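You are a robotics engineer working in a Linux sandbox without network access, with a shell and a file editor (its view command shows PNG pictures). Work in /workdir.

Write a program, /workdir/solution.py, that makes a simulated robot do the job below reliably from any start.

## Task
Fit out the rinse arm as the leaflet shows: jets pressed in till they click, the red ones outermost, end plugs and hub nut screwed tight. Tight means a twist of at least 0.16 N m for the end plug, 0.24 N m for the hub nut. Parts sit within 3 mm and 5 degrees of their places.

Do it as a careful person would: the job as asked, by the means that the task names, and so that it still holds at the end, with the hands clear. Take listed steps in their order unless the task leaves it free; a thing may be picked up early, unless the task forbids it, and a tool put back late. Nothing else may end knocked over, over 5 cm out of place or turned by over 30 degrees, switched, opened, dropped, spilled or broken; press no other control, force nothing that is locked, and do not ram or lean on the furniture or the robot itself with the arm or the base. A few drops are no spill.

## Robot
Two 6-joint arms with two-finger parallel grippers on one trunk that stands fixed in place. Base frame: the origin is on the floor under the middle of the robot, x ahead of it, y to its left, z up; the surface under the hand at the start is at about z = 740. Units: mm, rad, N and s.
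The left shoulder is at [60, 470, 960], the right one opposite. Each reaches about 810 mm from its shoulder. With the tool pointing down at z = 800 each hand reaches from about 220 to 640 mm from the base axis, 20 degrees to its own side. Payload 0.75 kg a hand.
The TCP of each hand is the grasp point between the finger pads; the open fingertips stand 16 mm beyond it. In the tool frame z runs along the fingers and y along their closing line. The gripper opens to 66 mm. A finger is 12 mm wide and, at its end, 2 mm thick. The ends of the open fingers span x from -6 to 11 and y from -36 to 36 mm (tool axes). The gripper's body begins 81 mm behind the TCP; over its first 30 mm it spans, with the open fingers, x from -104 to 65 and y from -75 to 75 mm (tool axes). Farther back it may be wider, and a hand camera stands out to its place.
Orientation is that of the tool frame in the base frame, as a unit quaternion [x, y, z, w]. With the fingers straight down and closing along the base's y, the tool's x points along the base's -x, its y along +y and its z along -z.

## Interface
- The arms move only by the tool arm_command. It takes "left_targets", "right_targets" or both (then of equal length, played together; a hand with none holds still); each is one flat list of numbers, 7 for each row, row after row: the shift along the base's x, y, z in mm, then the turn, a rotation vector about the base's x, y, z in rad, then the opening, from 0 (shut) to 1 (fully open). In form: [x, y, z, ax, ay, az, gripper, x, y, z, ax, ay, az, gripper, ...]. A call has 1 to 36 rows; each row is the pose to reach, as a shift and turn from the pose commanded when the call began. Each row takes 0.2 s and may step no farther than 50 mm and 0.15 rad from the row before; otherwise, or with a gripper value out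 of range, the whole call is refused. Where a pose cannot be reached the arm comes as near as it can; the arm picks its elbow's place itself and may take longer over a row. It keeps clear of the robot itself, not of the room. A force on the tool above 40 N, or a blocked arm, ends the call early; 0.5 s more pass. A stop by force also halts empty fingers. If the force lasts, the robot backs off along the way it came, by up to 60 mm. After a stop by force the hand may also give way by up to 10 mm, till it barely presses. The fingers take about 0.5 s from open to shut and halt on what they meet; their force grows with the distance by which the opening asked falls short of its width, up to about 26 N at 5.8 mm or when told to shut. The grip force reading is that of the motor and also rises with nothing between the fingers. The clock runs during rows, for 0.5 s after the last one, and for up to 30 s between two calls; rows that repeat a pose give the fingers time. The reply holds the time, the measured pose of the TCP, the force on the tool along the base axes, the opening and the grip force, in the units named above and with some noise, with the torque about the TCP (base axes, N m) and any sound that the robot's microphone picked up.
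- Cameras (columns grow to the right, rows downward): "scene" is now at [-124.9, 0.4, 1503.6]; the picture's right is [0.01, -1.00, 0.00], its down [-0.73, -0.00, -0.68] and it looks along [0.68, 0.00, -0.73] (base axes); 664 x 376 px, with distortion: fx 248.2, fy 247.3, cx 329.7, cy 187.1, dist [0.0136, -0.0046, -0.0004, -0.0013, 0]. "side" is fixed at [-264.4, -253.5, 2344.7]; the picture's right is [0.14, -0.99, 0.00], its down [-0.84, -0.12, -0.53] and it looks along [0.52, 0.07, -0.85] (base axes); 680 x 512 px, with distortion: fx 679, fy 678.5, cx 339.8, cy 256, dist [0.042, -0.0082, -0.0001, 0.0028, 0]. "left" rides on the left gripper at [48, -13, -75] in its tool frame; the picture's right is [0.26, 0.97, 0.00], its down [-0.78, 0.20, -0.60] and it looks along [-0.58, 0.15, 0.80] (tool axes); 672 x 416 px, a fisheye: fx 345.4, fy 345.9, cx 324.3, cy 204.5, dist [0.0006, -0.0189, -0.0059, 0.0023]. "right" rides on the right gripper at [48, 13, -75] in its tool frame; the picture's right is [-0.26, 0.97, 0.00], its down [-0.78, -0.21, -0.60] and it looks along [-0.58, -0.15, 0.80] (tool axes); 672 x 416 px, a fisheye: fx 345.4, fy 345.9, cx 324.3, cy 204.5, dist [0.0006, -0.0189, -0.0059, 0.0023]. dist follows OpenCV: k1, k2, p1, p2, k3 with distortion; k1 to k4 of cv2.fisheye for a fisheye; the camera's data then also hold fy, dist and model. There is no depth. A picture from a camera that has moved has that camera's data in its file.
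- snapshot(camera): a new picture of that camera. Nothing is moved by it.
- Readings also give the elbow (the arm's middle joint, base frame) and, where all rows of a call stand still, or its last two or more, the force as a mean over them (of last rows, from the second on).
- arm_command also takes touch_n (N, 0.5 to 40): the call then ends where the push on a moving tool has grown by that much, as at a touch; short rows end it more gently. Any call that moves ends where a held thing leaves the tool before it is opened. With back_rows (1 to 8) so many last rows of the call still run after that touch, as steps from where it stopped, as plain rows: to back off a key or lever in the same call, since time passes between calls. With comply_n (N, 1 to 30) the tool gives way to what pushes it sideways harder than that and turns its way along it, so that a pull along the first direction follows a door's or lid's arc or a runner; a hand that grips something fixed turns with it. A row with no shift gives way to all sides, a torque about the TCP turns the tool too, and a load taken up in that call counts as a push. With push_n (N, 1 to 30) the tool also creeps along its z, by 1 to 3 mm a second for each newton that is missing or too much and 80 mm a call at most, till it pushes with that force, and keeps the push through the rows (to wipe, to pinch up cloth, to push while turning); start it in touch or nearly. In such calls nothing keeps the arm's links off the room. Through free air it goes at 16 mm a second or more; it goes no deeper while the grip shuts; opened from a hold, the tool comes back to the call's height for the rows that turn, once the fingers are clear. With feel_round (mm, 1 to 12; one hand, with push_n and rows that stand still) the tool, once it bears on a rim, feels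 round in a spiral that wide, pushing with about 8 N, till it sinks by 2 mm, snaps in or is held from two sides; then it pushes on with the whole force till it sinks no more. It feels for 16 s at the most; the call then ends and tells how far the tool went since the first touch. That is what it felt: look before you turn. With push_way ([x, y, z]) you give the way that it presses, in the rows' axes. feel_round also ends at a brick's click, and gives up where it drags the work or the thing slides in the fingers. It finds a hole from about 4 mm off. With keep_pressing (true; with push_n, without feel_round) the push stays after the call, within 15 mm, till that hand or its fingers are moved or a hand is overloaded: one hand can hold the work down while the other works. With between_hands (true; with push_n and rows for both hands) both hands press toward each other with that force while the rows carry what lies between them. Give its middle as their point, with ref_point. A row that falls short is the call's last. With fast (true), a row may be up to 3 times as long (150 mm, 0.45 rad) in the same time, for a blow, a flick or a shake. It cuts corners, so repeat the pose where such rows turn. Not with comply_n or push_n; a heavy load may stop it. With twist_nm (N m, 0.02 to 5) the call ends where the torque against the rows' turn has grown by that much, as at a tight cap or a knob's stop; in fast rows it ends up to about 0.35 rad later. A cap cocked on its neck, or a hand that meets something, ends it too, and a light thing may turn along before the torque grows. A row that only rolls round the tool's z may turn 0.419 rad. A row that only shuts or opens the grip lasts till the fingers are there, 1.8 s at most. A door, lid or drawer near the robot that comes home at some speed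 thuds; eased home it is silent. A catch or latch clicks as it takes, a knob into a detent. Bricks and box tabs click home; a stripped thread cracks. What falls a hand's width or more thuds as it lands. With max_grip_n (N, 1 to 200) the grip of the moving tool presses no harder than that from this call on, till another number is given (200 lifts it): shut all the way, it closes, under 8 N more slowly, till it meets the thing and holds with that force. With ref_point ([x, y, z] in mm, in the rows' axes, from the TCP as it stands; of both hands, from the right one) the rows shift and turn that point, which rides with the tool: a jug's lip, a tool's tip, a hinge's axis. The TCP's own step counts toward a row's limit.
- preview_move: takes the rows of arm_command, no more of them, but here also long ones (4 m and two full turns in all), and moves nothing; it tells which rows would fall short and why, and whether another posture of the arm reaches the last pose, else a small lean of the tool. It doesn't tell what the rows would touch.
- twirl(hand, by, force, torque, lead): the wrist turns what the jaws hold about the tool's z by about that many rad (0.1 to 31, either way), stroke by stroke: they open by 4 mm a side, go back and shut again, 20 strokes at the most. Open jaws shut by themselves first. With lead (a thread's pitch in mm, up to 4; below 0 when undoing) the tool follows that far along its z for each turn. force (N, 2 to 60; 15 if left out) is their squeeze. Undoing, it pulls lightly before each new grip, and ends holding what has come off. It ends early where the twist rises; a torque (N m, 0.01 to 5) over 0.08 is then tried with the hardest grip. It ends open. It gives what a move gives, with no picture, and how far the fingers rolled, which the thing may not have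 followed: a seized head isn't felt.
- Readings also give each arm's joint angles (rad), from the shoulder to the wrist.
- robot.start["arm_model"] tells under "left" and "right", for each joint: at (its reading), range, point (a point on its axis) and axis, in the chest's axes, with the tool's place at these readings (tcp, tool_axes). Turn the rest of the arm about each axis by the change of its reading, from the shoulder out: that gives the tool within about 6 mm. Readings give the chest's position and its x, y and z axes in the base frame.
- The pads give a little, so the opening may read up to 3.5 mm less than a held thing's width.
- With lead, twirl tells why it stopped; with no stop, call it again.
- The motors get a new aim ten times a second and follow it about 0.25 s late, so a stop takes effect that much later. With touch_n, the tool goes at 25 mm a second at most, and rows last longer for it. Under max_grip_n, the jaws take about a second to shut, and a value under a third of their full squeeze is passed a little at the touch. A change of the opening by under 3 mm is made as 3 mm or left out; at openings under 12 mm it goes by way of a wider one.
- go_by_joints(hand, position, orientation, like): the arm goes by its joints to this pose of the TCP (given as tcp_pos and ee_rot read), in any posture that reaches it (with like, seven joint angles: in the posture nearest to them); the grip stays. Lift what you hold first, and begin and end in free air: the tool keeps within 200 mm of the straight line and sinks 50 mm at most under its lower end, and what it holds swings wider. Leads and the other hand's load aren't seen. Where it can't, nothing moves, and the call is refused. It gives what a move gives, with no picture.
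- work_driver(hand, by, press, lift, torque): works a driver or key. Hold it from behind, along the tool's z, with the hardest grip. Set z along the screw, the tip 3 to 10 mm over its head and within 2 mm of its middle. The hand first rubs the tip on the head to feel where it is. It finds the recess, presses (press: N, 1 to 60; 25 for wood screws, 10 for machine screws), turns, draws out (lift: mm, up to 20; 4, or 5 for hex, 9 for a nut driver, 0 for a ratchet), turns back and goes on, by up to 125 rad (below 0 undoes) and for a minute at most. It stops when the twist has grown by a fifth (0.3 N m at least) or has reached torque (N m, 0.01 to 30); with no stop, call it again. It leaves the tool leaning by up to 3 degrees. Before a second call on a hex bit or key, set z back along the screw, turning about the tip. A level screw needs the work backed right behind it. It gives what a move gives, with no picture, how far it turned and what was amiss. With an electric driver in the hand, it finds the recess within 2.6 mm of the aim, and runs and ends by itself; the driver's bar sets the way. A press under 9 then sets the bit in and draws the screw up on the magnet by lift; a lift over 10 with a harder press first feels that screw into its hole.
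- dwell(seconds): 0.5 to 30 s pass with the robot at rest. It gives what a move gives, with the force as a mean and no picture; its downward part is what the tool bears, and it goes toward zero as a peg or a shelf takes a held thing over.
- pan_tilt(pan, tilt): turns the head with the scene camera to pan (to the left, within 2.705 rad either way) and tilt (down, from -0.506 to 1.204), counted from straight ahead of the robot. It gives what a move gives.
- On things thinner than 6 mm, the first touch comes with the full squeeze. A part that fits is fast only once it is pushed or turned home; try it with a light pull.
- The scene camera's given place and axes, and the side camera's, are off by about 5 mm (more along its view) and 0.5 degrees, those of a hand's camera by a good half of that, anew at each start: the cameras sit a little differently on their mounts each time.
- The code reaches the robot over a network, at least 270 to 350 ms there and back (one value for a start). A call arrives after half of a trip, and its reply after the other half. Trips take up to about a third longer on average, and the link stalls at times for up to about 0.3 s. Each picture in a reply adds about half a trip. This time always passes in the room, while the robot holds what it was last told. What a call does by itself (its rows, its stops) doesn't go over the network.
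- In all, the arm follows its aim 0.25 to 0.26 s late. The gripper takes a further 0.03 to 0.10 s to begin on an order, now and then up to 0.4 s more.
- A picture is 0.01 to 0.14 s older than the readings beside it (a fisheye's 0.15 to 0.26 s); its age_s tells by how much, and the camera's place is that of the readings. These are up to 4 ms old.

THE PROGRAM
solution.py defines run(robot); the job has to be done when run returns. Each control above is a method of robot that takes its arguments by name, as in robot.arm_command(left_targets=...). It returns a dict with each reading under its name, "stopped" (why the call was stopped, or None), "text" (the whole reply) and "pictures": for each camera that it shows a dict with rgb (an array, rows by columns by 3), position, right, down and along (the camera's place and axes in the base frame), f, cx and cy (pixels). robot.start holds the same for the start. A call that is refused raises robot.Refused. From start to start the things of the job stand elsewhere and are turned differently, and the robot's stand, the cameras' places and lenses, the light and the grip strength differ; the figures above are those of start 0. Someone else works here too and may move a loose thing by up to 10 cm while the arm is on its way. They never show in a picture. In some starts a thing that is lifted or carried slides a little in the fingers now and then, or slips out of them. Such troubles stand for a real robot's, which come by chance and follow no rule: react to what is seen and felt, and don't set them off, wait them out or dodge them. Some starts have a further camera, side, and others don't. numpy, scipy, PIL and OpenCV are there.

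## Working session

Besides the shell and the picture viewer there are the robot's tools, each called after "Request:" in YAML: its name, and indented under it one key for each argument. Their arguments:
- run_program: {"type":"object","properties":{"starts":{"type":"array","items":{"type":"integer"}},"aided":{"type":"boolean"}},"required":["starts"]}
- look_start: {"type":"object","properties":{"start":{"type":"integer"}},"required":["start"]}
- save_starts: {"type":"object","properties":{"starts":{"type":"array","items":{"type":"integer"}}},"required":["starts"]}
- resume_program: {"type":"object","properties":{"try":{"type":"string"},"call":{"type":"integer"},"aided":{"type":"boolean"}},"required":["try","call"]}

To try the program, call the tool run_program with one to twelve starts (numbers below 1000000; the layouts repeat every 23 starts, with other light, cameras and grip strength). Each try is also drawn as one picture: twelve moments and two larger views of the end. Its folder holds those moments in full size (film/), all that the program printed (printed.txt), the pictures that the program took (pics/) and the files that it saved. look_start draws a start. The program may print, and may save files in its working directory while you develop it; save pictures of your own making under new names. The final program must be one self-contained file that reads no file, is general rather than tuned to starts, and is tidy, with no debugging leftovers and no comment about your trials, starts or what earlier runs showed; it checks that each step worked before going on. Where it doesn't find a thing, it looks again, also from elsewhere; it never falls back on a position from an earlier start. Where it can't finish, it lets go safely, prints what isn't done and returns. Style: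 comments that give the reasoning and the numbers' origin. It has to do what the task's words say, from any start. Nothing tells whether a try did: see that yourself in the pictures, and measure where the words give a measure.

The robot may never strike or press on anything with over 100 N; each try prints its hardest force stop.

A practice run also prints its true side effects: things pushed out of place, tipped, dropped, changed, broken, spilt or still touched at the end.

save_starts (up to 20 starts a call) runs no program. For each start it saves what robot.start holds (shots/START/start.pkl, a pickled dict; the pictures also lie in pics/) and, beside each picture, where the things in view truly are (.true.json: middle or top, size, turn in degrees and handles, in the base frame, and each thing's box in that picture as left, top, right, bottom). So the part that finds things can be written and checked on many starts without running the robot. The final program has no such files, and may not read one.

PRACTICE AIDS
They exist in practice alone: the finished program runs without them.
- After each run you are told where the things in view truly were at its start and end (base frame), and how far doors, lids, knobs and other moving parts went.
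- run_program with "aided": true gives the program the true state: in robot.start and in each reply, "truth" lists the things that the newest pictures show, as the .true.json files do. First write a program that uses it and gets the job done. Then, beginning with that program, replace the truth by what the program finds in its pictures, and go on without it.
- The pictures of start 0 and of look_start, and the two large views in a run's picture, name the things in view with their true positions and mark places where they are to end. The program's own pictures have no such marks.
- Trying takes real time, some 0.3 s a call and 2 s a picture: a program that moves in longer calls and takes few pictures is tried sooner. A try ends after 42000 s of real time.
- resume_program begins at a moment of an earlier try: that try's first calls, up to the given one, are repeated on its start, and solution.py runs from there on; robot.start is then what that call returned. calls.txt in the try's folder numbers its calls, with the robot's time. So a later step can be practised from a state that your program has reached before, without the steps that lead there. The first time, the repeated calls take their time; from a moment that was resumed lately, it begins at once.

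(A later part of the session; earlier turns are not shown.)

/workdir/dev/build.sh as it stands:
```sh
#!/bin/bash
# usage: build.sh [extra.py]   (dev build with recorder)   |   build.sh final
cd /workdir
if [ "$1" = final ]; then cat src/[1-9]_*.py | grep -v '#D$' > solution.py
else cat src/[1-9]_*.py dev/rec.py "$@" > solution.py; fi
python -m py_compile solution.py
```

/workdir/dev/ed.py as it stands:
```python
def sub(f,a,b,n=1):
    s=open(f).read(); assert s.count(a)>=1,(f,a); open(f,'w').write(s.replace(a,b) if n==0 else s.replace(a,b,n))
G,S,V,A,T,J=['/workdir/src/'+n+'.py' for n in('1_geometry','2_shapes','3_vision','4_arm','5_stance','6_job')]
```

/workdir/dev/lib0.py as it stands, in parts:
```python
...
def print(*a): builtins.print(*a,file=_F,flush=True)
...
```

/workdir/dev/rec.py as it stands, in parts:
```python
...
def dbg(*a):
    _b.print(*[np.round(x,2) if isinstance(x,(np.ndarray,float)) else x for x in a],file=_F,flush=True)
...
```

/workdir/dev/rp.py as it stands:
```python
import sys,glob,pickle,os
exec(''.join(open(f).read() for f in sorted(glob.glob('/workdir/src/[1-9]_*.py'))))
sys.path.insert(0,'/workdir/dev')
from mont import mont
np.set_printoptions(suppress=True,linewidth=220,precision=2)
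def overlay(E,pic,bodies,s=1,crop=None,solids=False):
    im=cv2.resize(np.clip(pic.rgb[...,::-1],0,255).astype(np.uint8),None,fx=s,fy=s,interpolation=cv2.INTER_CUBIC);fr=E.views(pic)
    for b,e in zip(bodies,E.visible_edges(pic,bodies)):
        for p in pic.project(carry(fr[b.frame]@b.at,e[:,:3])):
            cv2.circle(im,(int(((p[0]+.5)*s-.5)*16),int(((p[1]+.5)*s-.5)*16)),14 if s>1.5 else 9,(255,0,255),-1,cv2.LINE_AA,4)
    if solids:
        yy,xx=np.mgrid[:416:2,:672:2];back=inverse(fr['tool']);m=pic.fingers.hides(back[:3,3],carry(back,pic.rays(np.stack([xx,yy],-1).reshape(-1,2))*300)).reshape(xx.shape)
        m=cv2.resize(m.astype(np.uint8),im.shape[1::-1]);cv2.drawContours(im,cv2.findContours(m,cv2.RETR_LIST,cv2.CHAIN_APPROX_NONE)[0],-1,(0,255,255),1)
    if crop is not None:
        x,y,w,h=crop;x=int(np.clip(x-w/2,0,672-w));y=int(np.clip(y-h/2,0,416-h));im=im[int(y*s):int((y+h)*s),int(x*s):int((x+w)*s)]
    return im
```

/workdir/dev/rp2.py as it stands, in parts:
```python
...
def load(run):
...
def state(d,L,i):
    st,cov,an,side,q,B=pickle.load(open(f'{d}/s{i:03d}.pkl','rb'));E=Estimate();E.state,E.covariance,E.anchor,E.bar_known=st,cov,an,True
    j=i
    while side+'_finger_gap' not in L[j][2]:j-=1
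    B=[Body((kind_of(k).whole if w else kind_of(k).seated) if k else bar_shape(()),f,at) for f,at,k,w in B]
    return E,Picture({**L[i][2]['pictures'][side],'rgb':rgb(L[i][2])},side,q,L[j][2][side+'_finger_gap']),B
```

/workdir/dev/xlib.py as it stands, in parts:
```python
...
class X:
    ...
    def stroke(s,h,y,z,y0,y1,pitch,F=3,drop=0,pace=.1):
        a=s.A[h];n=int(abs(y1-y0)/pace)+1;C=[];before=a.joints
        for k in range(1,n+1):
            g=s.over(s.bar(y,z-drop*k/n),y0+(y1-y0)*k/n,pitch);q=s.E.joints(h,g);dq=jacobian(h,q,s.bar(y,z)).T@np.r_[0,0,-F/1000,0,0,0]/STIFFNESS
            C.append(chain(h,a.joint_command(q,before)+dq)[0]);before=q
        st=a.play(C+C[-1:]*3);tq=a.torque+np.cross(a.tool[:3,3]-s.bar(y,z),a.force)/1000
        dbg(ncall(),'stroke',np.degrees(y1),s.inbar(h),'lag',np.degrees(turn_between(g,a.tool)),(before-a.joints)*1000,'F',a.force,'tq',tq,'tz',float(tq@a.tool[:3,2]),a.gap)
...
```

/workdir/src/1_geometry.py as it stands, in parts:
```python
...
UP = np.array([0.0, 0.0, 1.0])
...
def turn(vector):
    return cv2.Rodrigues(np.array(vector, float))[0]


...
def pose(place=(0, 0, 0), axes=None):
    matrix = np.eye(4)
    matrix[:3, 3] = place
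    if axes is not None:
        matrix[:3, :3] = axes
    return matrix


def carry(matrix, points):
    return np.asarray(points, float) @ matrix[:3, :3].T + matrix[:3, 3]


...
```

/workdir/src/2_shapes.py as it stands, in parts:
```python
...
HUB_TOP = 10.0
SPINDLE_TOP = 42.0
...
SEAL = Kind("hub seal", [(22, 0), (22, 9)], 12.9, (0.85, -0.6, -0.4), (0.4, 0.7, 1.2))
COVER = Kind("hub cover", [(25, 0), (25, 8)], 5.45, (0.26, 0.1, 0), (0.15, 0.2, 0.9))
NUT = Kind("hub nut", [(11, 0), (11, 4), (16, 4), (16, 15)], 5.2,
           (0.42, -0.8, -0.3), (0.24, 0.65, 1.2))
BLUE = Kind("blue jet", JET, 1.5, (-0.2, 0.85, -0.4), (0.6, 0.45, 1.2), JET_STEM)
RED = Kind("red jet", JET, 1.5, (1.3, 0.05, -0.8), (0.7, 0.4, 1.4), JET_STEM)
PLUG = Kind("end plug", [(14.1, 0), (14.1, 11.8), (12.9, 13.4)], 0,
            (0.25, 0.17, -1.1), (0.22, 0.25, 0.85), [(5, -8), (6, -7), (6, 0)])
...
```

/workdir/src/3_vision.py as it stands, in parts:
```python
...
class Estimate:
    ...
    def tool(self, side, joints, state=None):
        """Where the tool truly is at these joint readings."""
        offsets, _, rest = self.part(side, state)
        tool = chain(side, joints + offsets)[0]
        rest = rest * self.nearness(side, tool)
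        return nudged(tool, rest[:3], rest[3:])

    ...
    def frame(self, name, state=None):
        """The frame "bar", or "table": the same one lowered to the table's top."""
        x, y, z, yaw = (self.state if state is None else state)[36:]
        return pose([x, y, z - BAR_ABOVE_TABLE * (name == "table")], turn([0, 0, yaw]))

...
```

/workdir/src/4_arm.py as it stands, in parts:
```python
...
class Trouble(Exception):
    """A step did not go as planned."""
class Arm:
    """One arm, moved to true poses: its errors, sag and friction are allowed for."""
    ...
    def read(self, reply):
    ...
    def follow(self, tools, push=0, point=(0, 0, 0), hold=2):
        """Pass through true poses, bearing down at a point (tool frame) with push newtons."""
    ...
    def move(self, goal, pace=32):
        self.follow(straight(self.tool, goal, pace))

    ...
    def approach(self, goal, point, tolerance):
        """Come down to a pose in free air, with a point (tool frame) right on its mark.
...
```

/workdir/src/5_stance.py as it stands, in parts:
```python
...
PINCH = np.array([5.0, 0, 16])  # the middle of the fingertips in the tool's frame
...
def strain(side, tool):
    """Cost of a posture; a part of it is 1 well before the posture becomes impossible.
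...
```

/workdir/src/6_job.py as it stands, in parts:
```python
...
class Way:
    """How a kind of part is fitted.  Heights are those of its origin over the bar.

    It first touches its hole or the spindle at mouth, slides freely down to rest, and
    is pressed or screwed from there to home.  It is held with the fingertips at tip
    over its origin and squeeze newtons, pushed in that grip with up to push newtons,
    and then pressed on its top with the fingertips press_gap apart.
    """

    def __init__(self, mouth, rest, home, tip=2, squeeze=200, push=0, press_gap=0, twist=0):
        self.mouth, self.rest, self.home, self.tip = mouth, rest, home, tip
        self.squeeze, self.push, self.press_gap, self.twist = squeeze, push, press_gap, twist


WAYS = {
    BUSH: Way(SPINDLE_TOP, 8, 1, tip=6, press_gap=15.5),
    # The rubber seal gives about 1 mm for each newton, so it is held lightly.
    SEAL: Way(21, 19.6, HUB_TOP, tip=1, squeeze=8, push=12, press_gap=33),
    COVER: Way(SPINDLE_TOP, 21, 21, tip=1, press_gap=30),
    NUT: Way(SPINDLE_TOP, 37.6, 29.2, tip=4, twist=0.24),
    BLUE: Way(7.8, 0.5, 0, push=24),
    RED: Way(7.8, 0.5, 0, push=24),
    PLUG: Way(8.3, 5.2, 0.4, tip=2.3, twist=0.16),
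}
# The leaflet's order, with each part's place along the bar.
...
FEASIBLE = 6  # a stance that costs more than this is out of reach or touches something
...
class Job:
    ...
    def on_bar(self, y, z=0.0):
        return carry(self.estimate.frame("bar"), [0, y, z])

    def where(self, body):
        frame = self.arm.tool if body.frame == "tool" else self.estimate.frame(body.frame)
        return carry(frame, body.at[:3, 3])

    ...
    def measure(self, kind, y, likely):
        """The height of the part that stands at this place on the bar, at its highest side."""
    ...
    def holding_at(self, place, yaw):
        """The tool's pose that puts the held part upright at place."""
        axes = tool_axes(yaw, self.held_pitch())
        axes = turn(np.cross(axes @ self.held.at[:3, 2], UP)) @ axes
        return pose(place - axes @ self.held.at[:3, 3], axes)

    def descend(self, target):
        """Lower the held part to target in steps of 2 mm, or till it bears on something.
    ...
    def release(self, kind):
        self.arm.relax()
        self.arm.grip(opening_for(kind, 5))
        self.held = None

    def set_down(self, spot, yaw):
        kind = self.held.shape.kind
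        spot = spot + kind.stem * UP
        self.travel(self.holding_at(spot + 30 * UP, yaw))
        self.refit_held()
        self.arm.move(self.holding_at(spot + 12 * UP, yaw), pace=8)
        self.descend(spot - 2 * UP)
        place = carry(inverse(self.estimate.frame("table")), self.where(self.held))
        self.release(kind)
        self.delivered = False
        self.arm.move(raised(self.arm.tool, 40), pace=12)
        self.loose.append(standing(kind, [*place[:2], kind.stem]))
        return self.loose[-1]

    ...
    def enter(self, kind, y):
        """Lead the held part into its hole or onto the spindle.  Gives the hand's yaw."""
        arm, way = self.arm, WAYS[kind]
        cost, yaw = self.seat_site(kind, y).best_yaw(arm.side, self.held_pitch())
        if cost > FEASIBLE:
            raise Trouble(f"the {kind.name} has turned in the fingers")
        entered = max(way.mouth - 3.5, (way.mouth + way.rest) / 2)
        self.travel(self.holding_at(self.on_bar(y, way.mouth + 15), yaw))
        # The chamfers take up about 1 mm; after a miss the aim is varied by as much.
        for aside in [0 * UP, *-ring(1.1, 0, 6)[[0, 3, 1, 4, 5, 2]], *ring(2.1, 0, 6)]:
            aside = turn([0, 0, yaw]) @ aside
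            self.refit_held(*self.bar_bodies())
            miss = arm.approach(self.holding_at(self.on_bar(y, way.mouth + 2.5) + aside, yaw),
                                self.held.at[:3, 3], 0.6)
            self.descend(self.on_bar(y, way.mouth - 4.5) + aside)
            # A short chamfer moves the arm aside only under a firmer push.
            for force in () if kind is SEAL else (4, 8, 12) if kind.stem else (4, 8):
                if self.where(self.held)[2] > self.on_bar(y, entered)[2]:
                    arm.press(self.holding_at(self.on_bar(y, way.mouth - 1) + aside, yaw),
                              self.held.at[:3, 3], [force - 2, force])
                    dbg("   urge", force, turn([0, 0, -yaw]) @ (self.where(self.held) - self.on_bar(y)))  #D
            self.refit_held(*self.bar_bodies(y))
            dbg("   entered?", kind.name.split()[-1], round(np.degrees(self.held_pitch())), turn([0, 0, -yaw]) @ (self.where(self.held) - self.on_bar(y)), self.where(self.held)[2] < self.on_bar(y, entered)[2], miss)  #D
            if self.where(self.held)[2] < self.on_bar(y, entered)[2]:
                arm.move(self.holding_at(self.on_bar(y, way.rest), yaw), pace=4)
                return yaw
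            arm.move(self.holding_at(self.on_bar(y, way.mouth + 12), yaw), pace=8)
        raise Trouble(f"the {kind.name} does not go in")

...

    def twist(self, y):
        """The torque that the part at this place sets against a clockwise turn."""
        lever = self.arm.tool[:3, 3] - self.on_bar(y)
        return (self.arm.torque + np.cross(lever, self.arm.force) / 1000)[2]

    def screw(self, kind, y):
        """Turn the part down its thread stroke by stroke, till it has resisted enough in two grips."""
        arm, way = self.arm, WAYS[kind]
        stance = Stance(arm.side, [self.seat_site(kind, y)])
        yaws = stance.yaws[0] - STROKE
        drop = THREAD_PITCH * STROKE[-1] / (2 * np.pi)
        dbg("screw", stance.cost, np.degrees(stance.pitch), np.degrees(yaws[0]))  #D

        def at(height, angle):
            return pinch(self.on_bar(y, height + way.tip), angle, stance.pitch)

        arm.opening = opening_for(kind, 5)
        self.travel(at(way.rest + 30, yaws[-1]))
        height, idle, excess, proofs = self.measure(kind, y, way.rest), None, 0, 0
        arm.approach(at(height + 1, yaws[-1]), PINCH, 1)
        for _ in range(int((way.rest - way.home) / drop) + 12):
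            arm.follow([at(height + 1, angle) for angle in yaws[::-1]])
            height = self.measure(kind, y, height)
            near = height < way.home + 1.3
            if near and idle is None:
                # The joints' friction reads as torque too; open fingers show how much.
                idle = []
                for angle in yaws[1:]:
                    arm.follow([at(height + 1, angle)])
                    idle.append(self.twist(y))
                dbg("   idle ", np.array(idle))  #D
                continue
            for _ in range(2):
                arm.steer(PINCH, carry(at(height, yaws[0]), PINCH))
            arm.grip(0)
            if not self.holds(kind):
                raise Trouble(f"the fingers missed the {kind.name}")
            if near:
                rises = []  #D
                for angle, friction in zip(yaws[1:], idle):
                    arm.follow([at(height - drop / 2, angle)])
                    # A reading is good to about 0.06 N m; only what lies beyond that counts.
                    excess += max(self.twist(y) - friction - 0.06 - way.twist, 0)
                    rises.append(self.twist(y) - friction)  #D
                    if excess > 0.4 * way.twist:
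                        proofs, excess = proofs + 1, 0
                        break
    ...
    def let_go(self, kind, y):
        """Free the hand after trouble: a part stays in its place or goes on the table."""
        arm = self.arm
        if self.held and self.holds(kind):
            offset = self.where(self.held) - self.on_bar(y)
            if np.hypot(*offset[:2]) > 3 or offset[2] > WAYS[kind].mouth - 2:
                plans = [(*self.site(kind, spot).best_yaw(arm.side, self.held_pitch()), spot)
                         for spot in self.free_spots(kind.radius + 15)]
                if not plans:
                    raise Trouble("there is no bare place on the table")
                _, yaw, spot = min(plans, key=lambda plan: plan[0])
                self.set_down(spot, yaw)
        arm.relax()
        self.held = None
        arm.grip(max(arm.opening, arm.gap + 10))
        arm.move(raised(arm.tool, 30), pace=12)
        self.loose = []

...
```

```bash
cd /workdir/dev; cat rp2.py | head -40; grep -n "rises\|TROUBLE\|>>" /workdir/runs/037_start205/log.txt | head -20; grep -n " bar " /workdir/runs/037_start205/log.txt | sed -n 25,36p | cut -c1-120
```

```text
from rp import *
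def load(run):
    d=sorted(glob.glob(f'/workdir/runs/{run}*'))[0];L=[];f=open(d+'/log.pkl','rb')
    while True:
        try:L.append(pickle.load(f))
        except EOFError:break
    files=sorted((p for p in glob.glob(d+'/pics/*.png') if not os.path.basename(p).startswith('000_')),key=lambda p:int(os.path.basename(p).split('_')[0]));k=0
    for n,kw,o in L:
        if n=='snapshot': o['file']=files[k] if k<len(files) else None;k+=1
    return d,L
def rgb(o): return cv2.imread(o['file'])[...,::-1]
def kind_of(n): return next(k for k in KINDS if k.name==n)
def state(d,L,i):
    st,cov,an,side,q,B=pickle.load(open(f'{d}/s{i:03d}.pkl','rb'));E=Estimate();E.state,E.covariance,E.anchor,E.bar_known=st,cov,an,True
    j=i
    while side+'_finger_gap' not in L[j][2]:j-=1
    B=[Body((kind_of(k).whole if w else kind_of(k).seated) if k else bar_shape(()),f,at) for f,at,k,w in B]
    return E,Picture({**L[i][2]['pictures'][side],'rgb':rgb(L[i][2])},side,q,L[j][2][side+'_finger_gap']),B
135:   rises [ 0.11  0.01 -0.11  0.05  0.05  0.02  0.03 -0.02  0.06  0.05  0.12  0.1 ] 29.0
137:   rises [ 0.06  0.04 -0.02 -0.01  0.05  0.01  0.08 -0.07 -0.11  0.05  0.12  0.06] 29.0
139:   rises [ 0.11  0.   -0.01 -0.02  0.04  0.02  0.06 -0.06  0.04  0.04  0.15  0.06] 29.0
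141:   rises [ 0.11  0.   -0.   -0.02 -0.01  0.04  0.05 -0.04  0.07  0.04  0.13  0.07] 29.0
143:   rises [0.26 0.39 0.32] 29.4
145:   >> 540 stopped in row 3 (right hand): the held thing left the tool; the commanded pose is now the measured one
146:!!! TROUBLE stopped in row 3 (right hand): the held thing left the tool; the commanded pose is now the measured one
149:   >> REGAINED [ 1.75 -3.03  0.  ]
169:!!! TROUBLE no hub nut is to be seen
192:!!! TROUBLE no hub nut is to be seen
215:!!! TROUBLE no hub nut is to be seen
238:!!! TROUBLE no hub nut is to be seen
261:!!! TROUBLE no hub nut is to be seen
131:417 bar [-0.2 -0.1 30.9] lean[0.2 0.1]  sup 0.93/768 0.69/287 moved [-0.19 -0.12  0.08]
132:425 bar [-0.3 -0.1 30.5] lean[ 0.2 -0.1]  sup 0.90/762 0.58/293 moved [-0.28 -0.06 -0.04]
134:439 bar [-0.4 -0.  30.4] lean[ 0. -0.]  sup 0.89/758 0.62/288 moved [-0.38 -0.03 -0.03]
136:458 bar [-0.7 -0.2 30.3] lean[-0.   0.1]  sup 0.93/753 0.46/298 moved [-0.73 -0.21  0.2 ]
138:477 bar [-0.5 -0.  29.8] lean[-0.2  0. ]  sup 0.88/754 0.46/289 moved [-0.51 -0.03 -0.09]
140:496 bar [-0.5  0.1 29.4] lean[ 0. -0.]  sup 0.89/751 0.42/279 moved [-0.54  0.11 -0.05]
142:515 bar [-0.5  0.3 28.9] lean[-0.2 -0. ]  sup 0.89/752 0.49/284 moved [-0.54  0.32 -0.13]
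144:525 bar [-0.5  0.3 28.8] lean[-0.2 -0. ]  sup 0.83/769 0.43/312 moved [-0.54  0.34  0.36]
150:547 bar [-4.3 -2.9 30.6] lean[-5.2 -0.6]  sup 0.68/556 0.49/313 moved [-4.28 -2.88 -6.98]
172:592 bar [-3.8 -2.7 30.7] lean[-6.  -0.2]  sup 0.91/573 0.71/322 moved [-3.78 -2.73 -6.88]
195:637 bar [-3.1 -2.7 30.6] lean[-7.7 -0.2]  sup 0.93/579 0.69/328 moved [-3.15 -2.66 -7.05]
218:682 bar [-3.1 -2.5 30.4] lean[-7.9 -0. ]  sup 0.94/563 0.71/333 moved [-3.13 -2.53 -7.23]
```

```bash
cd /workdir/dev; cat > t33.py <<'E'
from rp2 import *
import sys
np.set_printoptions(suppress=True,linewidth=220,precision=2)
run,i0,i1=sys.argv[1],int(sys.argv[2]),int(sys.argv[3]);y=float(sys.argv[4]) if len(sys.argv)>4 else 0
d,L=load(run)
class R: start=L[0][2]
E=None
for i in range(i0,i1):
    n,k,o=L[i]
    if n=='snapshot':
        if os.path.exists(f'{d}/s{i:03d}.pkl'): E,p,B=state(d,L,i);side=p.side
        print(i,'pic');continue
    if E is None: continue
    a=Arm(R,E,side);a.read(o);c=carry(E.frame('bar'),[0,y,0])
    tw=(a.torque+np.cross(a.tool[:3,3]-c,a.force)/1000)[2]
    print(i,'tip',carry(a.tool,PINCH)-c,'yaw %.1f'%np.degrees(np.arctan2(*a.tool[[0,1],1]*(-1,1))),'gap',a.gap,'gf',o[side+'_finger_force'],'tw %.2f'%tw,'F',a.force)
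E
python t33.py 037_start205 496 541
```

```text
496 pic
497 tip [ 1.46 -0.16 35.93] yaw 75.8 gap 41.9 gf 0.0 tw 0.00 F [-4.6 -1.9  2.2]
498 tip [ 1.45 -0.17 35.84] yaw 75.8 gap 41.9 gf 0.2 tw -0.03 F [-4.2 -1.9  1.6]
499 tip [ 0.64  0.57 35.86] yaw 75.9 gap 29.0 gf 25.2 tw -0.14 F [-7.6 -3.6  2.6]
500 tip [ 0.13  0.49 35.51] yaw 68.9 gap 29.0 gf 24.8 tw 0.18 F [14.3  6.  -3.7]
501 tip [ 0.13  0.34 35.45] yaw 61.6 gap 29.0 gf 25.4 tw 0.14 F [14.   6.8 -4.5]
502 tip [ 0.22  0.32 35.39] yaw 53.7 gap 29.0 gf 25.0 tw 0.12 F [13.5  6.8 -4.4]
503 tip [ 0.16  0.49 35.58] yaw 46.4 gap 29.0 gf 25.1 tw 0.06 F [12.6  5.8 -3.9]
504 tip [ 0.06  0.48 35.4 ] yaw 38.7 gap 29.0 gf 24.9 tw -0.03 F [ 2.3  1.  -6. ]
505 tip [ 0.16  0.52 35.35] yaw 31.5 gap 29.0 gf 25.2 tw 0.01 F [ 2.5  2.1 -7. ]
506 tip [-0.09 -0.17 35.45] yaw 23.8 gap 29.0 gf 24.9 tw 0.04 F [-11.7  -7.5   1.4]
507 tip [ 0.11 -0.12 35.27] yaw 15.9 gap 29.0 gf 25.5 tw 0.10 F [-11.4  -7.2   1.7]
508 tip [-0.03 -0.11 35.18] yaw 9.1 gap 29.0 gf 24.8 tw 0.16 F [-11.3  -8.9   1.2]
509 tip [-0.37 -0.14 34.96] yaw 1.8 gap 29.0 gf 25.0 tw 0.16 F [-10.8  -9.1   0.3]
510 tip [-0.38 -0.09 34.93] yaw -6.0 gap 29.0 gf 25.2 tw 0.21 F [-10.7 -10.1   0.7]
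511 tip [-0.33 -0.15 34.78] yaw -13.5 gap 29.0 gf 25.0 tw 0.24 F [-12.4 -10.4   0.8]
512 tip [-0.54 -0.17 34.79] yaw -13.7 gap 29.0 gf 25.3 tw 0.20 F [-13.3 -10.8  -3.4]
513 tip [ 0.21  0.43 35.37] yaw -13.6 gap 41.9 gf 0.0 tw -0.19 F [ 1.7  0.9 -0.5]
514 tip [ 1.21 -0.35 36.79] yaw 76.1 gap 41.9 gf 0.1 tw -0.19 F [-14.3  -6.4   1.8]
515 pic
516 tip [ 0.64  0.99 35.6 ] yaw 76.5 gap 41.9 gf 0.1 tw -0.09 F [-9.3 -3.8  2.2]
517 tip [ 1.01  0.07 35.21] yaw 76.4 gap 41.9 gf 0.0 tw 0.08 F [2.7 1.2 2.9]
518 tip [ 0.55  0.48 35.23] yaw 76.5 gap 29.0 gf 25.4 tw -0.15 F [-5.9 -2.2  2.6]
519 tip [-0.23  0.27 34.75] yaw 69.7 gap 29.0 gf 24.9 tw 0.34 F [14.7  5.7 -4.1]
520 tip [-0.17  0.49 34.56] yaw 63.1 gap 29.0 gf 25.6 tw 0.52 F [12.7  4.9 -4. ]
521 tip [ 0.3   1.03 34.32] yaw 56.3 gap 29.4 gf 25.0 tw 0.45 F [13.4  6.5 -3.8]
522 tip [ 0.33  1.02 34.42] yaw 56.0 gap 29.6 gf 25.2 tw 0.12 F [-0.9 -0.8 -0.1]
523 tip [ 0.48  1.11 34.49] yaw 56.1 gap 41.6 gf 0.0 tw 0.07 F [-0.4  0.6 -0.6]
524 tip [ 1.64 -0.38 35.1 ] yaw 76.2 gap 41.6 gf 0.2 tw -0.16 F [-15.8  -5.8   1.5]
525 pic
526 tip [ 1.17 -0.73 35.18] yaw 76.2 gap 41.6 gf 0.0 tw 0.00 F [-3.5 -2.3  1.1]
527 tip [ 1.19 -0.72 34.92] yaw 76.2 gap 41.6 gf 0.0 tw -0.07 F [-6.  -1.9  1.4]
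528 tip [-0.03 -0.13 35.48] yaw 76.3 gap 30.9 gf 24.7 tw 0.06 F [ 0.  -1.6  4. ]
529 tip [-0.73  1.46 35.23] yaw 69.0 gap 30.2 gf 25.0 tw 0.16 F [15.9  8.5 -5.2]
530 tip [-0.19  2.58 35.27] yaw 61.6 gap 29.0 gf 25.1 tw 0.14 F [17.6  7.8 -5.3]
531 tip [-0.19  3.22 35.23] yaw 56.3 gap 29.1 gf 25.4 tw 0.51 F [17.1  8.3 -6.1]
532 tip [-0.19  4.41 36.03] yaw 48.7 gap 30.2 gf 25.3 tw 0.38 F [16.1  9.1 -6.5]
533 tip [ 0.01  5.13 36.79] yaw 40.8 gap 30.7 gf 25.0 tw 0.24 F [15.4  9.1 -6. ]
534 tip [ 1.48  4.63 37.87] yaw 31.8 gap 29.8 gf 25.0 tw -0.07 F [16.  10.4 -5.8]
535 tip [ 2.33  3.72 38.58] yaw 24.1 gap 28.6 gf 25.1 tw 0.11 F [-5.  -2.9  0.8]
536 tip [ 3.96  3.17 38.62] yaw 17.5 gap 28.5 gf 24.9 tw 0.37 F [-5.  -4.6  1.6]
537 tip [ 6.11  1.87 38.87] yaw 9.2 gap 27.2 gf 24.7 tw 0.14 F [-2.7 -3.3  0.1]
538 tip [ 9.7  -1.54 40.66] yaw 0.6 gap 22.1 gf 25.0 tw 0.02 F [ 0.5 -2.6 -1.4]
539 tip [10.91 -3.77 40.69] yaw -6.9 gap 20.5 gf 25.0 tw 0.06 F [ 0.2 -4.3 -0.2]
540 tip [13.27 -4.68 44.67] yaw -14.8 gap 0.0 gf 19.6 tw -0.07 F [ 3.4  3.1 -0.1]
```

```bash
cd /workdir/dev; cat > t34.py <<'E'
import pickle,numpy as np
from scipy import ndimage
np.set_printoptions(suppress=True,linewidth=220,precision=2)
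D=pickle.load(open('/tmp/tw.pkl','rb'))
for name,T in(('nut0',.24),('plug-187',.16),('plug187',.16)):
    X=[x for x in D if x[1]==name]
    for k,m in((1,.04),(1.25,.03),(1.5,.04)):
        F=[];Lk=[]
        for x in X:
            b=ndimage.maximum_filter1d(x[2],3).clip(0)*k+m
            F+=[r+x[2]-b-T for h,r in x[3][:-2] if len(r)==12]
            r=x[3][-1][1];Lk.append((r+x[2][:len(r)]-b[:len(r)]-T).max())
        F=np.array(F)
        print(name,k,m,'free max',F.max(0),'n>0',(F[:,:10]>0).sum(),'of',len(F),'| last',np.sort(Lk)[[0,1,2,4,8,20]])
E
python t34.py
cat > t35.py <<'E'
# gap widening within gripped strokes
from rp2 import *
import re
out={'nut':[],'plug':[]}
for d in sorted(glob.glob('/workdir/runs/03[567]_*')):
    _,L=load(d.split('/')[-1]);t=open(d+'/log.txt').read()
    cps=[(int(a),b) for a,b in re.findall(r'CHECKPOINT (\d+)\n=== STEP \w+ (\w+)',t)]+[(len(L),'')]
    for (a,n),(b,_) in zip(cps,cps[1:]):
        if n not in out: continue
        runs=[];cur=[]
        for nm,k,o in L[a:b]:
            if nm!='arm_command': continue
            s='left' if 'left_targets' in k else 'right'
            if k[s+'_targets'][-1]==0: cur.append(o[s+'_finger_gap'])
            elif cur: runs.append(np.array(cur));cur=[]
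        w=[round(float((r-np.minimum.accumulate(r)).max()),1) for r in runs if len(r)>=3 and r[-1]>20]
        out[n].append(w[-5:])
for n in out: print(n,out[n][:34])
E
python t35.py
```

```text
nut0 1 0.04 free max [-0.12 -0.16 -0.18 -0.2  -0.19 -0.22 -0.17 -0.19 -0.2  -0.15 -0.13 -0.05] n>0 0 of 159 | last [-0.03 -0.    0.02  0.04  0.08  0.13]
nut0 1.25 0.03 free max [-0.13 -0.17 -0.19 -0.2  -0.18 -0.21 -0.17 -0.19 -0.21 -0.18 -0.16 -0.07] n>0 0 of 159 | last [-0.05 -0.01 -0.01  0.    0.07  0.1 ]
nut0 1.5 0.04 free max [-0.17 -0.21 -0.22 -0.22 -0.2  -0.22 -0.19 -0.2  -0.23 -0.23 -0.2  -0.12] n>0 0 of 159 | last [-0.1  -0.07 -0.06 -0.04  0.04  0.07]
plug-187 1 0.04 free max [-0.09 -0.1  -0.06 -0.07 -0.05 -0.12 -0.15 -0.12 -0.15 -0.07  0.03  0.08] n>0 0 of 44 | last [0.06 0.08 0.08 0.09 0.11 0.15]
plug-187 1.25 0.03 free max [-0.1  -0.11 -0.07 -0.07 -0.04 -0.11 -0.15 -0.11 -0.15 -0.07  0.02  0.07] n>0 0 of 44 | last [0.04 0.04 0.07 0.08 0.09 0.14]
plug-187 1.5 0.04 free max [-0.12 -0.13 -0.11 -0.09 -0.05 -0.12 -0.16 -0.12 -0.17 -0.08 -0.01  0.05] n>0 0 of 44 | last [-0.01  0.    0.02  0.03  0.04  0.1 ]
plug187 1 0.04 free max [-0.04 -0.1  -0.11 -0.12 -0.06 -0.23 -0.18 -0.13 -0.08 -0.1   0.    0.08] n>0 0 of 35 | last [-0.15 -0.07  0.04  0.05  0.06  0.13]
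plug187 1.25 0.03 free max [-0.09 -0.16 -0.13 -0.15 -0.06 -0.23 -0.2  -0.16 -0.13 -0.16 -0.07  0.  ] n>0 0 of 35 | last [-0.17 -0.12 -0.04 -0.02  0.    0.06]
plug187 1.5 0.04 free max [-0.15 -0.24 -0.18 -0.2  -0.08 -0.26 -0.23 -0.2  -0.2  -0.24 -0.16 -0.09] n>0 0 of 35 | last [-0.21 -0.18 -0.14 -0.11 -0.09 -0.03]
nut [[0.0, 0.0, 0.0, 0.4, 0.2], [0.0, 0.0, 0.0, 0.8, 2.2], [0.3, 0.0, 0.0, 0.0, 0.0], [0.0, 0.0, 0.0, 0.0, 0.3], [], [0.0], [0.0], [0.0, 0.0], [0.0, 0.0, 0.0, 0.0, 0.0], [], [0.0, 0.0, 0.2, 0.2, 0.6], [0.0, 0.0, 0.0, 0.2, 0.5], [0.0, 0.0, 0.0, 0.4, 0.0], [0.0, 0.0, 0.0, 0.3, 0.7], [0.0, 0.0, 0.0, 0.0, 0.0], [0.0, 0.0, 0.0, 0.0, 0.0], [0.0, 0.0, 0.0, 0.0, 0.0], [0.0, 0.0, 0.0, 0.3, 0.0], [0.0, 0.0, 0.0, 0.0, 0.0], [0.0, 0.0, 0.0, 0.0, 0.0], [0.0, 0.0, 0.0, 0.0, 0.0], [0.0, 0.0, 0.0, 0.0, 0.0], [0.0, 0.0, 0.0, 0.2, 0.3], [0.0, 0.0, 0.0, 0.2, 0.0], [], [0.0, 0.0, 0.0, 0.0, 0.5], [0.0, 0.3, 0.0, 0.0, 0.0], [0.0, 0.0, 0.0, 0.0, 0.8], [0.0, 0.0, 0.0, 0.0, 0.1], [0.0, 0.0, 0.0, 0.0, 0.0], [0.0, 0.0, 0.0, 0.0, 0.0], [0.1, 0.0, 0.0, 0.3, 0.1], [0.0, 0.0, 0.0, 0.0, 0.4], [0.0, 0.0, 0.0, 0.0, 0.0]]
plug [[0.0, 0.0, 0.0, 0.0, 0.0], [0.0, 0.0, 0.0, 0.0, 0.3], [0.2, 0.2, 0.0, 0.0, 0.0], [0.0, 0.0, 0.0, 0.0, 0.2], [0.0, 0.0, 0.0, 0.4, 0.0], [0.0, 0.0, 0.0, 0.0, 0.0], [0.0, 0.0, 0.0, 0.0, 0.0], [0.0, 0.0, 0.0, 0.0, 0.3], [0.0, 0.0, 0.0, 0.0, 0.0], [0.0, 0.0, 0.0, 0.0, 0.0], [0.0, 0.0, 0.0, 0.0, 0.0], [0.0, 0.0, 0.0, 0.0, 0.0], [0.0, 0.0, 0.0, 0.0, 0.2], [0.0, 0.0, 0.0, 0.0, 0.0], [0.0, 0.0, 0.0, 0.0, 0.0], [0.0, 0.0, 0.0, 0.0, 0.0], [0.0, 0.0, 0.0, 0.0, 0.0], [0.0, 0.0, 0.0, 0.0, 0.0], [0.0, 0.0, 0.0, 0.0, 0.0], [0.0, 0.0, 0.2, 0.2, 0.0], [0.0, 0.0, 0.0, 0.0, 0.0], [0.0, 0.0, 0.0, 0.0, 0.0], [0.0, 0.0, 0.0, 0.0, 0.3], [0.3, 0.0, 0.0, 0.3, 0.0], [0.0, 0.4, 0.4, 0.0, 0.0], [0.0,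 0.0, 0.0, 0.0, 0.4], [0.0, 0.0, 0.0, 0.0, 0.0], [0.0, 0.0, 0.0, 0.0, 0.0], [0.0, 0.1, 0.0, 0.0, 0.1], [0.0, 0.0, 0.0, 0.0, 0.1], [0.0, 0.0, 0.0, 0.0, 0.0], [0.0, 0.0, 0.0, 0.0, 0.0], [0.0, 0.0, 0.0, 0.0, 0.0], [0.0, 0.0, 0.0, 0.0, 0.0]]
```

```bash
cd /workdir/dev; cat > /tmp/e1.py <<'E'
from ed import *
sub(J,'''    It first touches its hole or the spindle at mouth, slides freely down to rest, and
    is pressed or screwed from there to home.  It is held with the fingertips at tip
    over its origin and squeeze newtons, pushed in that grip with up to push newtons,
    and then pressed on its top with the fingertips press_gap apart.
    """

    def __init__(self, mouth, rest, home, tip=2, squeeze=200, push=0, press_gap=0, twist=0):
        self.mouth, self.rest, self.home, self.tip = mouth, rest, home, tip
        self.squeeze, self.push, self.press_gap, self.twist = squeeze, push, press_gap, twist
''','''    It first touches its hole or the spindle at mouth, slides freely down to rest, and
    is pressed or screwed from there to home.  It is held with the fingertips at tip
    over its origin and squeeze newtons.  In that grip it is urged over its chamfer with
    up to urge newtons and pushed home with up to push newtons.  What is not home then is
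    pressed on its top with the fingertips press_gap apart, or screwed to twist N m.
    """

    def __init__(self, mouth, rest, home, tip=2, squeeze=200, urge=8, push=0, press_gap=0, twist=0):
        self.mouth, self.rest, self.home, self.tip = mouth, rest, home, tip
        self.squeeze, self.urge, self.push = squeeze, urge, push
        self.press_gap, self.twist = press_gap, twist
''')
sub(J,'''    SEAL: Way(21, 19.6, HUB_TOP, tip=1, squeeze=8, push=12, press_gap=33),
    COVER: Way(SPINDLE_TOP, 21, 21, tip=1, press_gap=30),
    NUT: Way(SPINDLE_TOP, 37.6, 29.2, tip=4, twist=0.24),
    BLUE: Way(7.8, 0.5, 0, push=24),
    RED: Way(7.8, 0.5, 0, push=24),
    PLUG: Way(8.3, 5.2, 0.4, tip=2.3, twist=0.16),
''','''    SEAL: Way(21, 19.6, HUB_TOP, tip=1, squeeze=8, urge=0, push=12, press_gap=33),
    COVER: Way(SPINDLE_TOP, 21, 21, tip=1, press_gap=30),
    NUT: Way(SPINDLE_TOP, 37.6, 29, tip=4, twist=0.24),
    BLUE: Way(7.8, 0.5, 0, urge=12, push=24),
    RED: Way(7.8, 0.5, 0, urge=12, push=24),
    # The plug's stem is a long lever below the pads, so a firm push would swing it round.
    PLUG: Way(8.3, 5.2, 0.6, tip=2.3, urge=4, twist=0.16),
''')
sub(J,"for force in () if kind is SEAL else (4, 8, 12) if kind.stem else (4, 8):","for force in range(4, way.urge + 1, 4):")
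sub(J,'''        return pose(place - axes @ self.held.at[:3, 3], axes)
''','''        tool = pose(place - axes @ self.held.at[:3, 3], axes)
        if strain(self.arm.side, tool) > FEASIBLE:
            raise Trouble(f"the {self.held.shape.kind.name} has turned in the fingers")
        return tool
''')
sub(J,'''        self.arm.move(self.holding_at(spot + 12 * UP, yaw), pace=8)
        self.descend(spot - 2 * UP)
''','''        self.arm.approach(self.holding_at(spot + 3 * UP, yaw), self.held.at[:3, 3], 2)
        self.descend(spot - 2 * UP)
        if self.where(self.held)[2] > spot[2] + 3:
            raise Trouble(f"the {kind.name} does not come down on the table")
''')
sub(J,'''            if np.hypot(*offset[:2]) > 3 or offset[2] > WAYS[kind].mouth - 2:
''','''            lean = np.hypot(*(arm.tool @ self.held.at)[:2, 2])
            if np.hypot(*offset[:2]) > 3 or offset[2] > WAYS[kind].mouth - 2 or lean > 0.14:
''')
sub(J,'''    def screw(self, kind, y):
        """Turn the part down its thread stroke by stroke, till it has resisted enough in two grips."""
''','''    def twists(self, y, tools):
        """Go from pose to pose, and give the torque that is set against each step."""
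        for tool in tools:
            self.arm.follow([tool])
            lever = self.arm.tool[:3, 3] - self.on_bar(y)
            yield (self.arm.torque + np.cross(lever, self.arm.force) / 1000)[2]

    def resists(self, kind, y, tools, friction):
        """Make a stroke, and tell whether the gripped part stood up to its due twist.

        The stroke ends once that is beyond doubt, or the nut's corners force the jaws
        apart, which takes about twice its due twist.
        """
        due, excess, narrowest = WAYS[kind].twist, 0, self.arm.gap
        rises = []  #D
        for idle, twist in zip(friction, self.twists(y, tools)):
            # A reading is good to about 0.04 N m; only what lies beyond that counts.
            excess += max(twist - idle - 0.04 - due, 0)
            narrowest = min(narrowest, self.arm.gap)
            rises.append(twist - idle)  #D
            if excess > 0.4 * due or self.arm.gap > narrowest + 0.8:
                dbg("   rises", np.array(rises), self.arm.gap - narrowest)  #D
                return True
        dbg("   rises", np.array(rises), self.arm.gap - narrowest)  #D
        return excess > 0

    def screw(self, kind, y):
        """Turn the part down its thread stroke by stroke, till it resists two strokes running."""
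''')
sub(J,'''    def twist(self, y):
        """The torque that the part at this place sets against a clockwise turn."""
        lever = self.arm.tool[:3, 3] - self.on_bar(y)
        return (self.arm.torque + np.cross(lever, self.arm.force) / 1000)[2]

''','')
sub(J,"height, idle, excess, proofs = self.measure(kind, y, way.rest), None, 0, 0","height, friction, proofs = self.measure(kind, y, way.rest), None, 0")
sub(J,'''            near = height < way.home + 1.3
            if near and idle is None:
                # The joints' friction reads as torque too; open fingers show how much.
                idle = []
                for angle in yaws[1:]:
                    arm.follow([at(height + 1, angle)])
                    idle.append(self.twist(y))
                dbg("   idle ", np.array(idle))  #D
                continue
''','''            if friction is None and height < way.home + 1.3:
                # The joints' friction reads as torque too; open fingers show how much.  A
                # joint that sticks for a step reads too little, so its neighbours count too.
                idle = list(self.twists(y, [at(height + 1, angle) for angle in yaws[1:]]))
                friction = ndimage.maximum_filter1d(idle, 3).clip(0)
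                dbg("   idle ", np.array(idle))  #D
                continue
''')
a=open(J).read();i=a.index("            if near:\n");j=a.index("            self.release(kind)\n            height -= drop")
a=a[:i]+'''            stroke = [at(height - drop / 2, angle) for angle in yaws]
            if friction is None:
                arm.follow(stroke, push=3 * (height > way.rest - 1), point=PINCH, hold=3)
            else:
                proofs = proofs + 1 if self.resists(kind, y, stroke[1:], friction) else 0
'''+a[j:]
open(J,'w').write(a)
E
python /tmp/e1.py 2>&1 || (cp /tmp/e1.py ./e1tmp.py; python e1tmp.py; rm e1tmp.py); grep -n "def screw" -A48 /workdir/src/6_job.py
```

```text
Traceback (most recent call last):
  File "/tmp/e1.py", line 1, in <module>
    from ed import *
ModuleNotFoundError: No module named 'ed'
475:    def screw(self, kind, y):
476-        """Turn the part down its thread stroke by stroke, till it resists two strokes running."""
477-        arm, way = self.arm, WAYS[kind]
478-        stance = Stance(arm.side, [self.seat_site(kind, y)])
479-        yaws = stance.yaws[0] - STROKE
480-        drop = THREAD_PITCH * STROKE[-1] / (2 * np.pi)
481-        dbg("screw", stance.cost, np.degrees(stance.pitch), np.degrees(yaws[0]))  #D
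482-
483-        def at(height, angle):
484-            return pinch(self.on_bar(y, height + way.tip), angle, stance.pitch)
485-
486-        arm.opening = opening_for(kind, 5)
487-        self.travel(at(way.rest + 30, yaws[-1]))
488-        height, friction, proofs = self.measure(kind, y, way.rest), None, 0
489-        arm.approach(at(height + 1, yaws[-1]), PINCH, 1)
490-        for _ in range(int((way.rest - way.home) / drop) + 12):
491-            arm.follow([at(height + 1, angle) for angle in yaws[::-1]])
492-            height = self.measure(kind, y, height)
493-            if friction is None and height < way.home + 1.3:
494-                # The joints' friction reads as torque too; open fingers show how much.  A
495-                # joint that sticks for a step reads too little, so its neighbours count too.
496-                idle = list(self.twists(y, [at(height + 1, angle) for angle in yaws[1:]]))
497-                friction = ndimage.maximum_filter1d(idle, 3).clip(0)
498-                dbg("   idle ", np.array(idle))  #D
499-                continue
500-            for _ in range(2):
501-                arm.steer(PINCH, carry(at(height, yaws[0]), PINCH))
502-            arm.grip(0)
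503-            if not self.holds(kind):
504-                raise Trouble(f"the fingers missed the {kind.name}")
505-            stroke = [at(height - drop / 2, angle) for angle in yaws]
506-            if friction is None:
507-                arm.follow(stroke, push=3 * (height > way.rest - 1), point=PINCH, hold=3)
508-            else:
509-                proofs = proofs + 1 if self.resists(kind, y, stroke[1:], friction) else 0
510-            self.release(kind)
511-            height -= drop
512-            if proofs == 2:
513-                arm.move(raised(arm.tool, 35), pace=10)
514-                return
515-        raise Trouble(f"the {kind.name} does not get tight")
516-
517-    def stands_in_place(self, kind, y):
518-        """Look whether such a part is on its place already."""
519-        self.use(self.side_for(y))
520-        seat = self.seat_site(kind, y)
521-        stance = Stance(self.arm.side, [seat])
522-        self.arm.opening = opening_for(kind)
523-        self.travel(raised(pinch(seat.place, stance.yaws[0], stance.pitch), 45))
```

```bash
cd /workdir/dev; cat > e1tmp.py <<'E'
from ed import *
sub(J,'''        self.arm.approach(self.holding_at(spot + 3 * UP, yaw), self.held.at[:3, 3], 2)
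        self.descend(spot - 2 * UP)
        if self.where(self.held)[2] > spot[2] + 3:
            raise Trouble(f"the {kind.name} does not come down on the table")
''','''        self.arm.approach(self.holding_at(spot + 6 * UP, yaw), self.held.at[:3, 3], 2)
        self.descend(spot - 2 * UP)
        if self.where(self.held)[2] > spot[2] + 4:
            # So high up it was the joints' friction that held the arm, not the table.
            self.descend(spot - 2 * UP)
''')
E
python e1tmp.py; rm e1tmp.py; ./build.sh; echo ok
```

```text
ok
```

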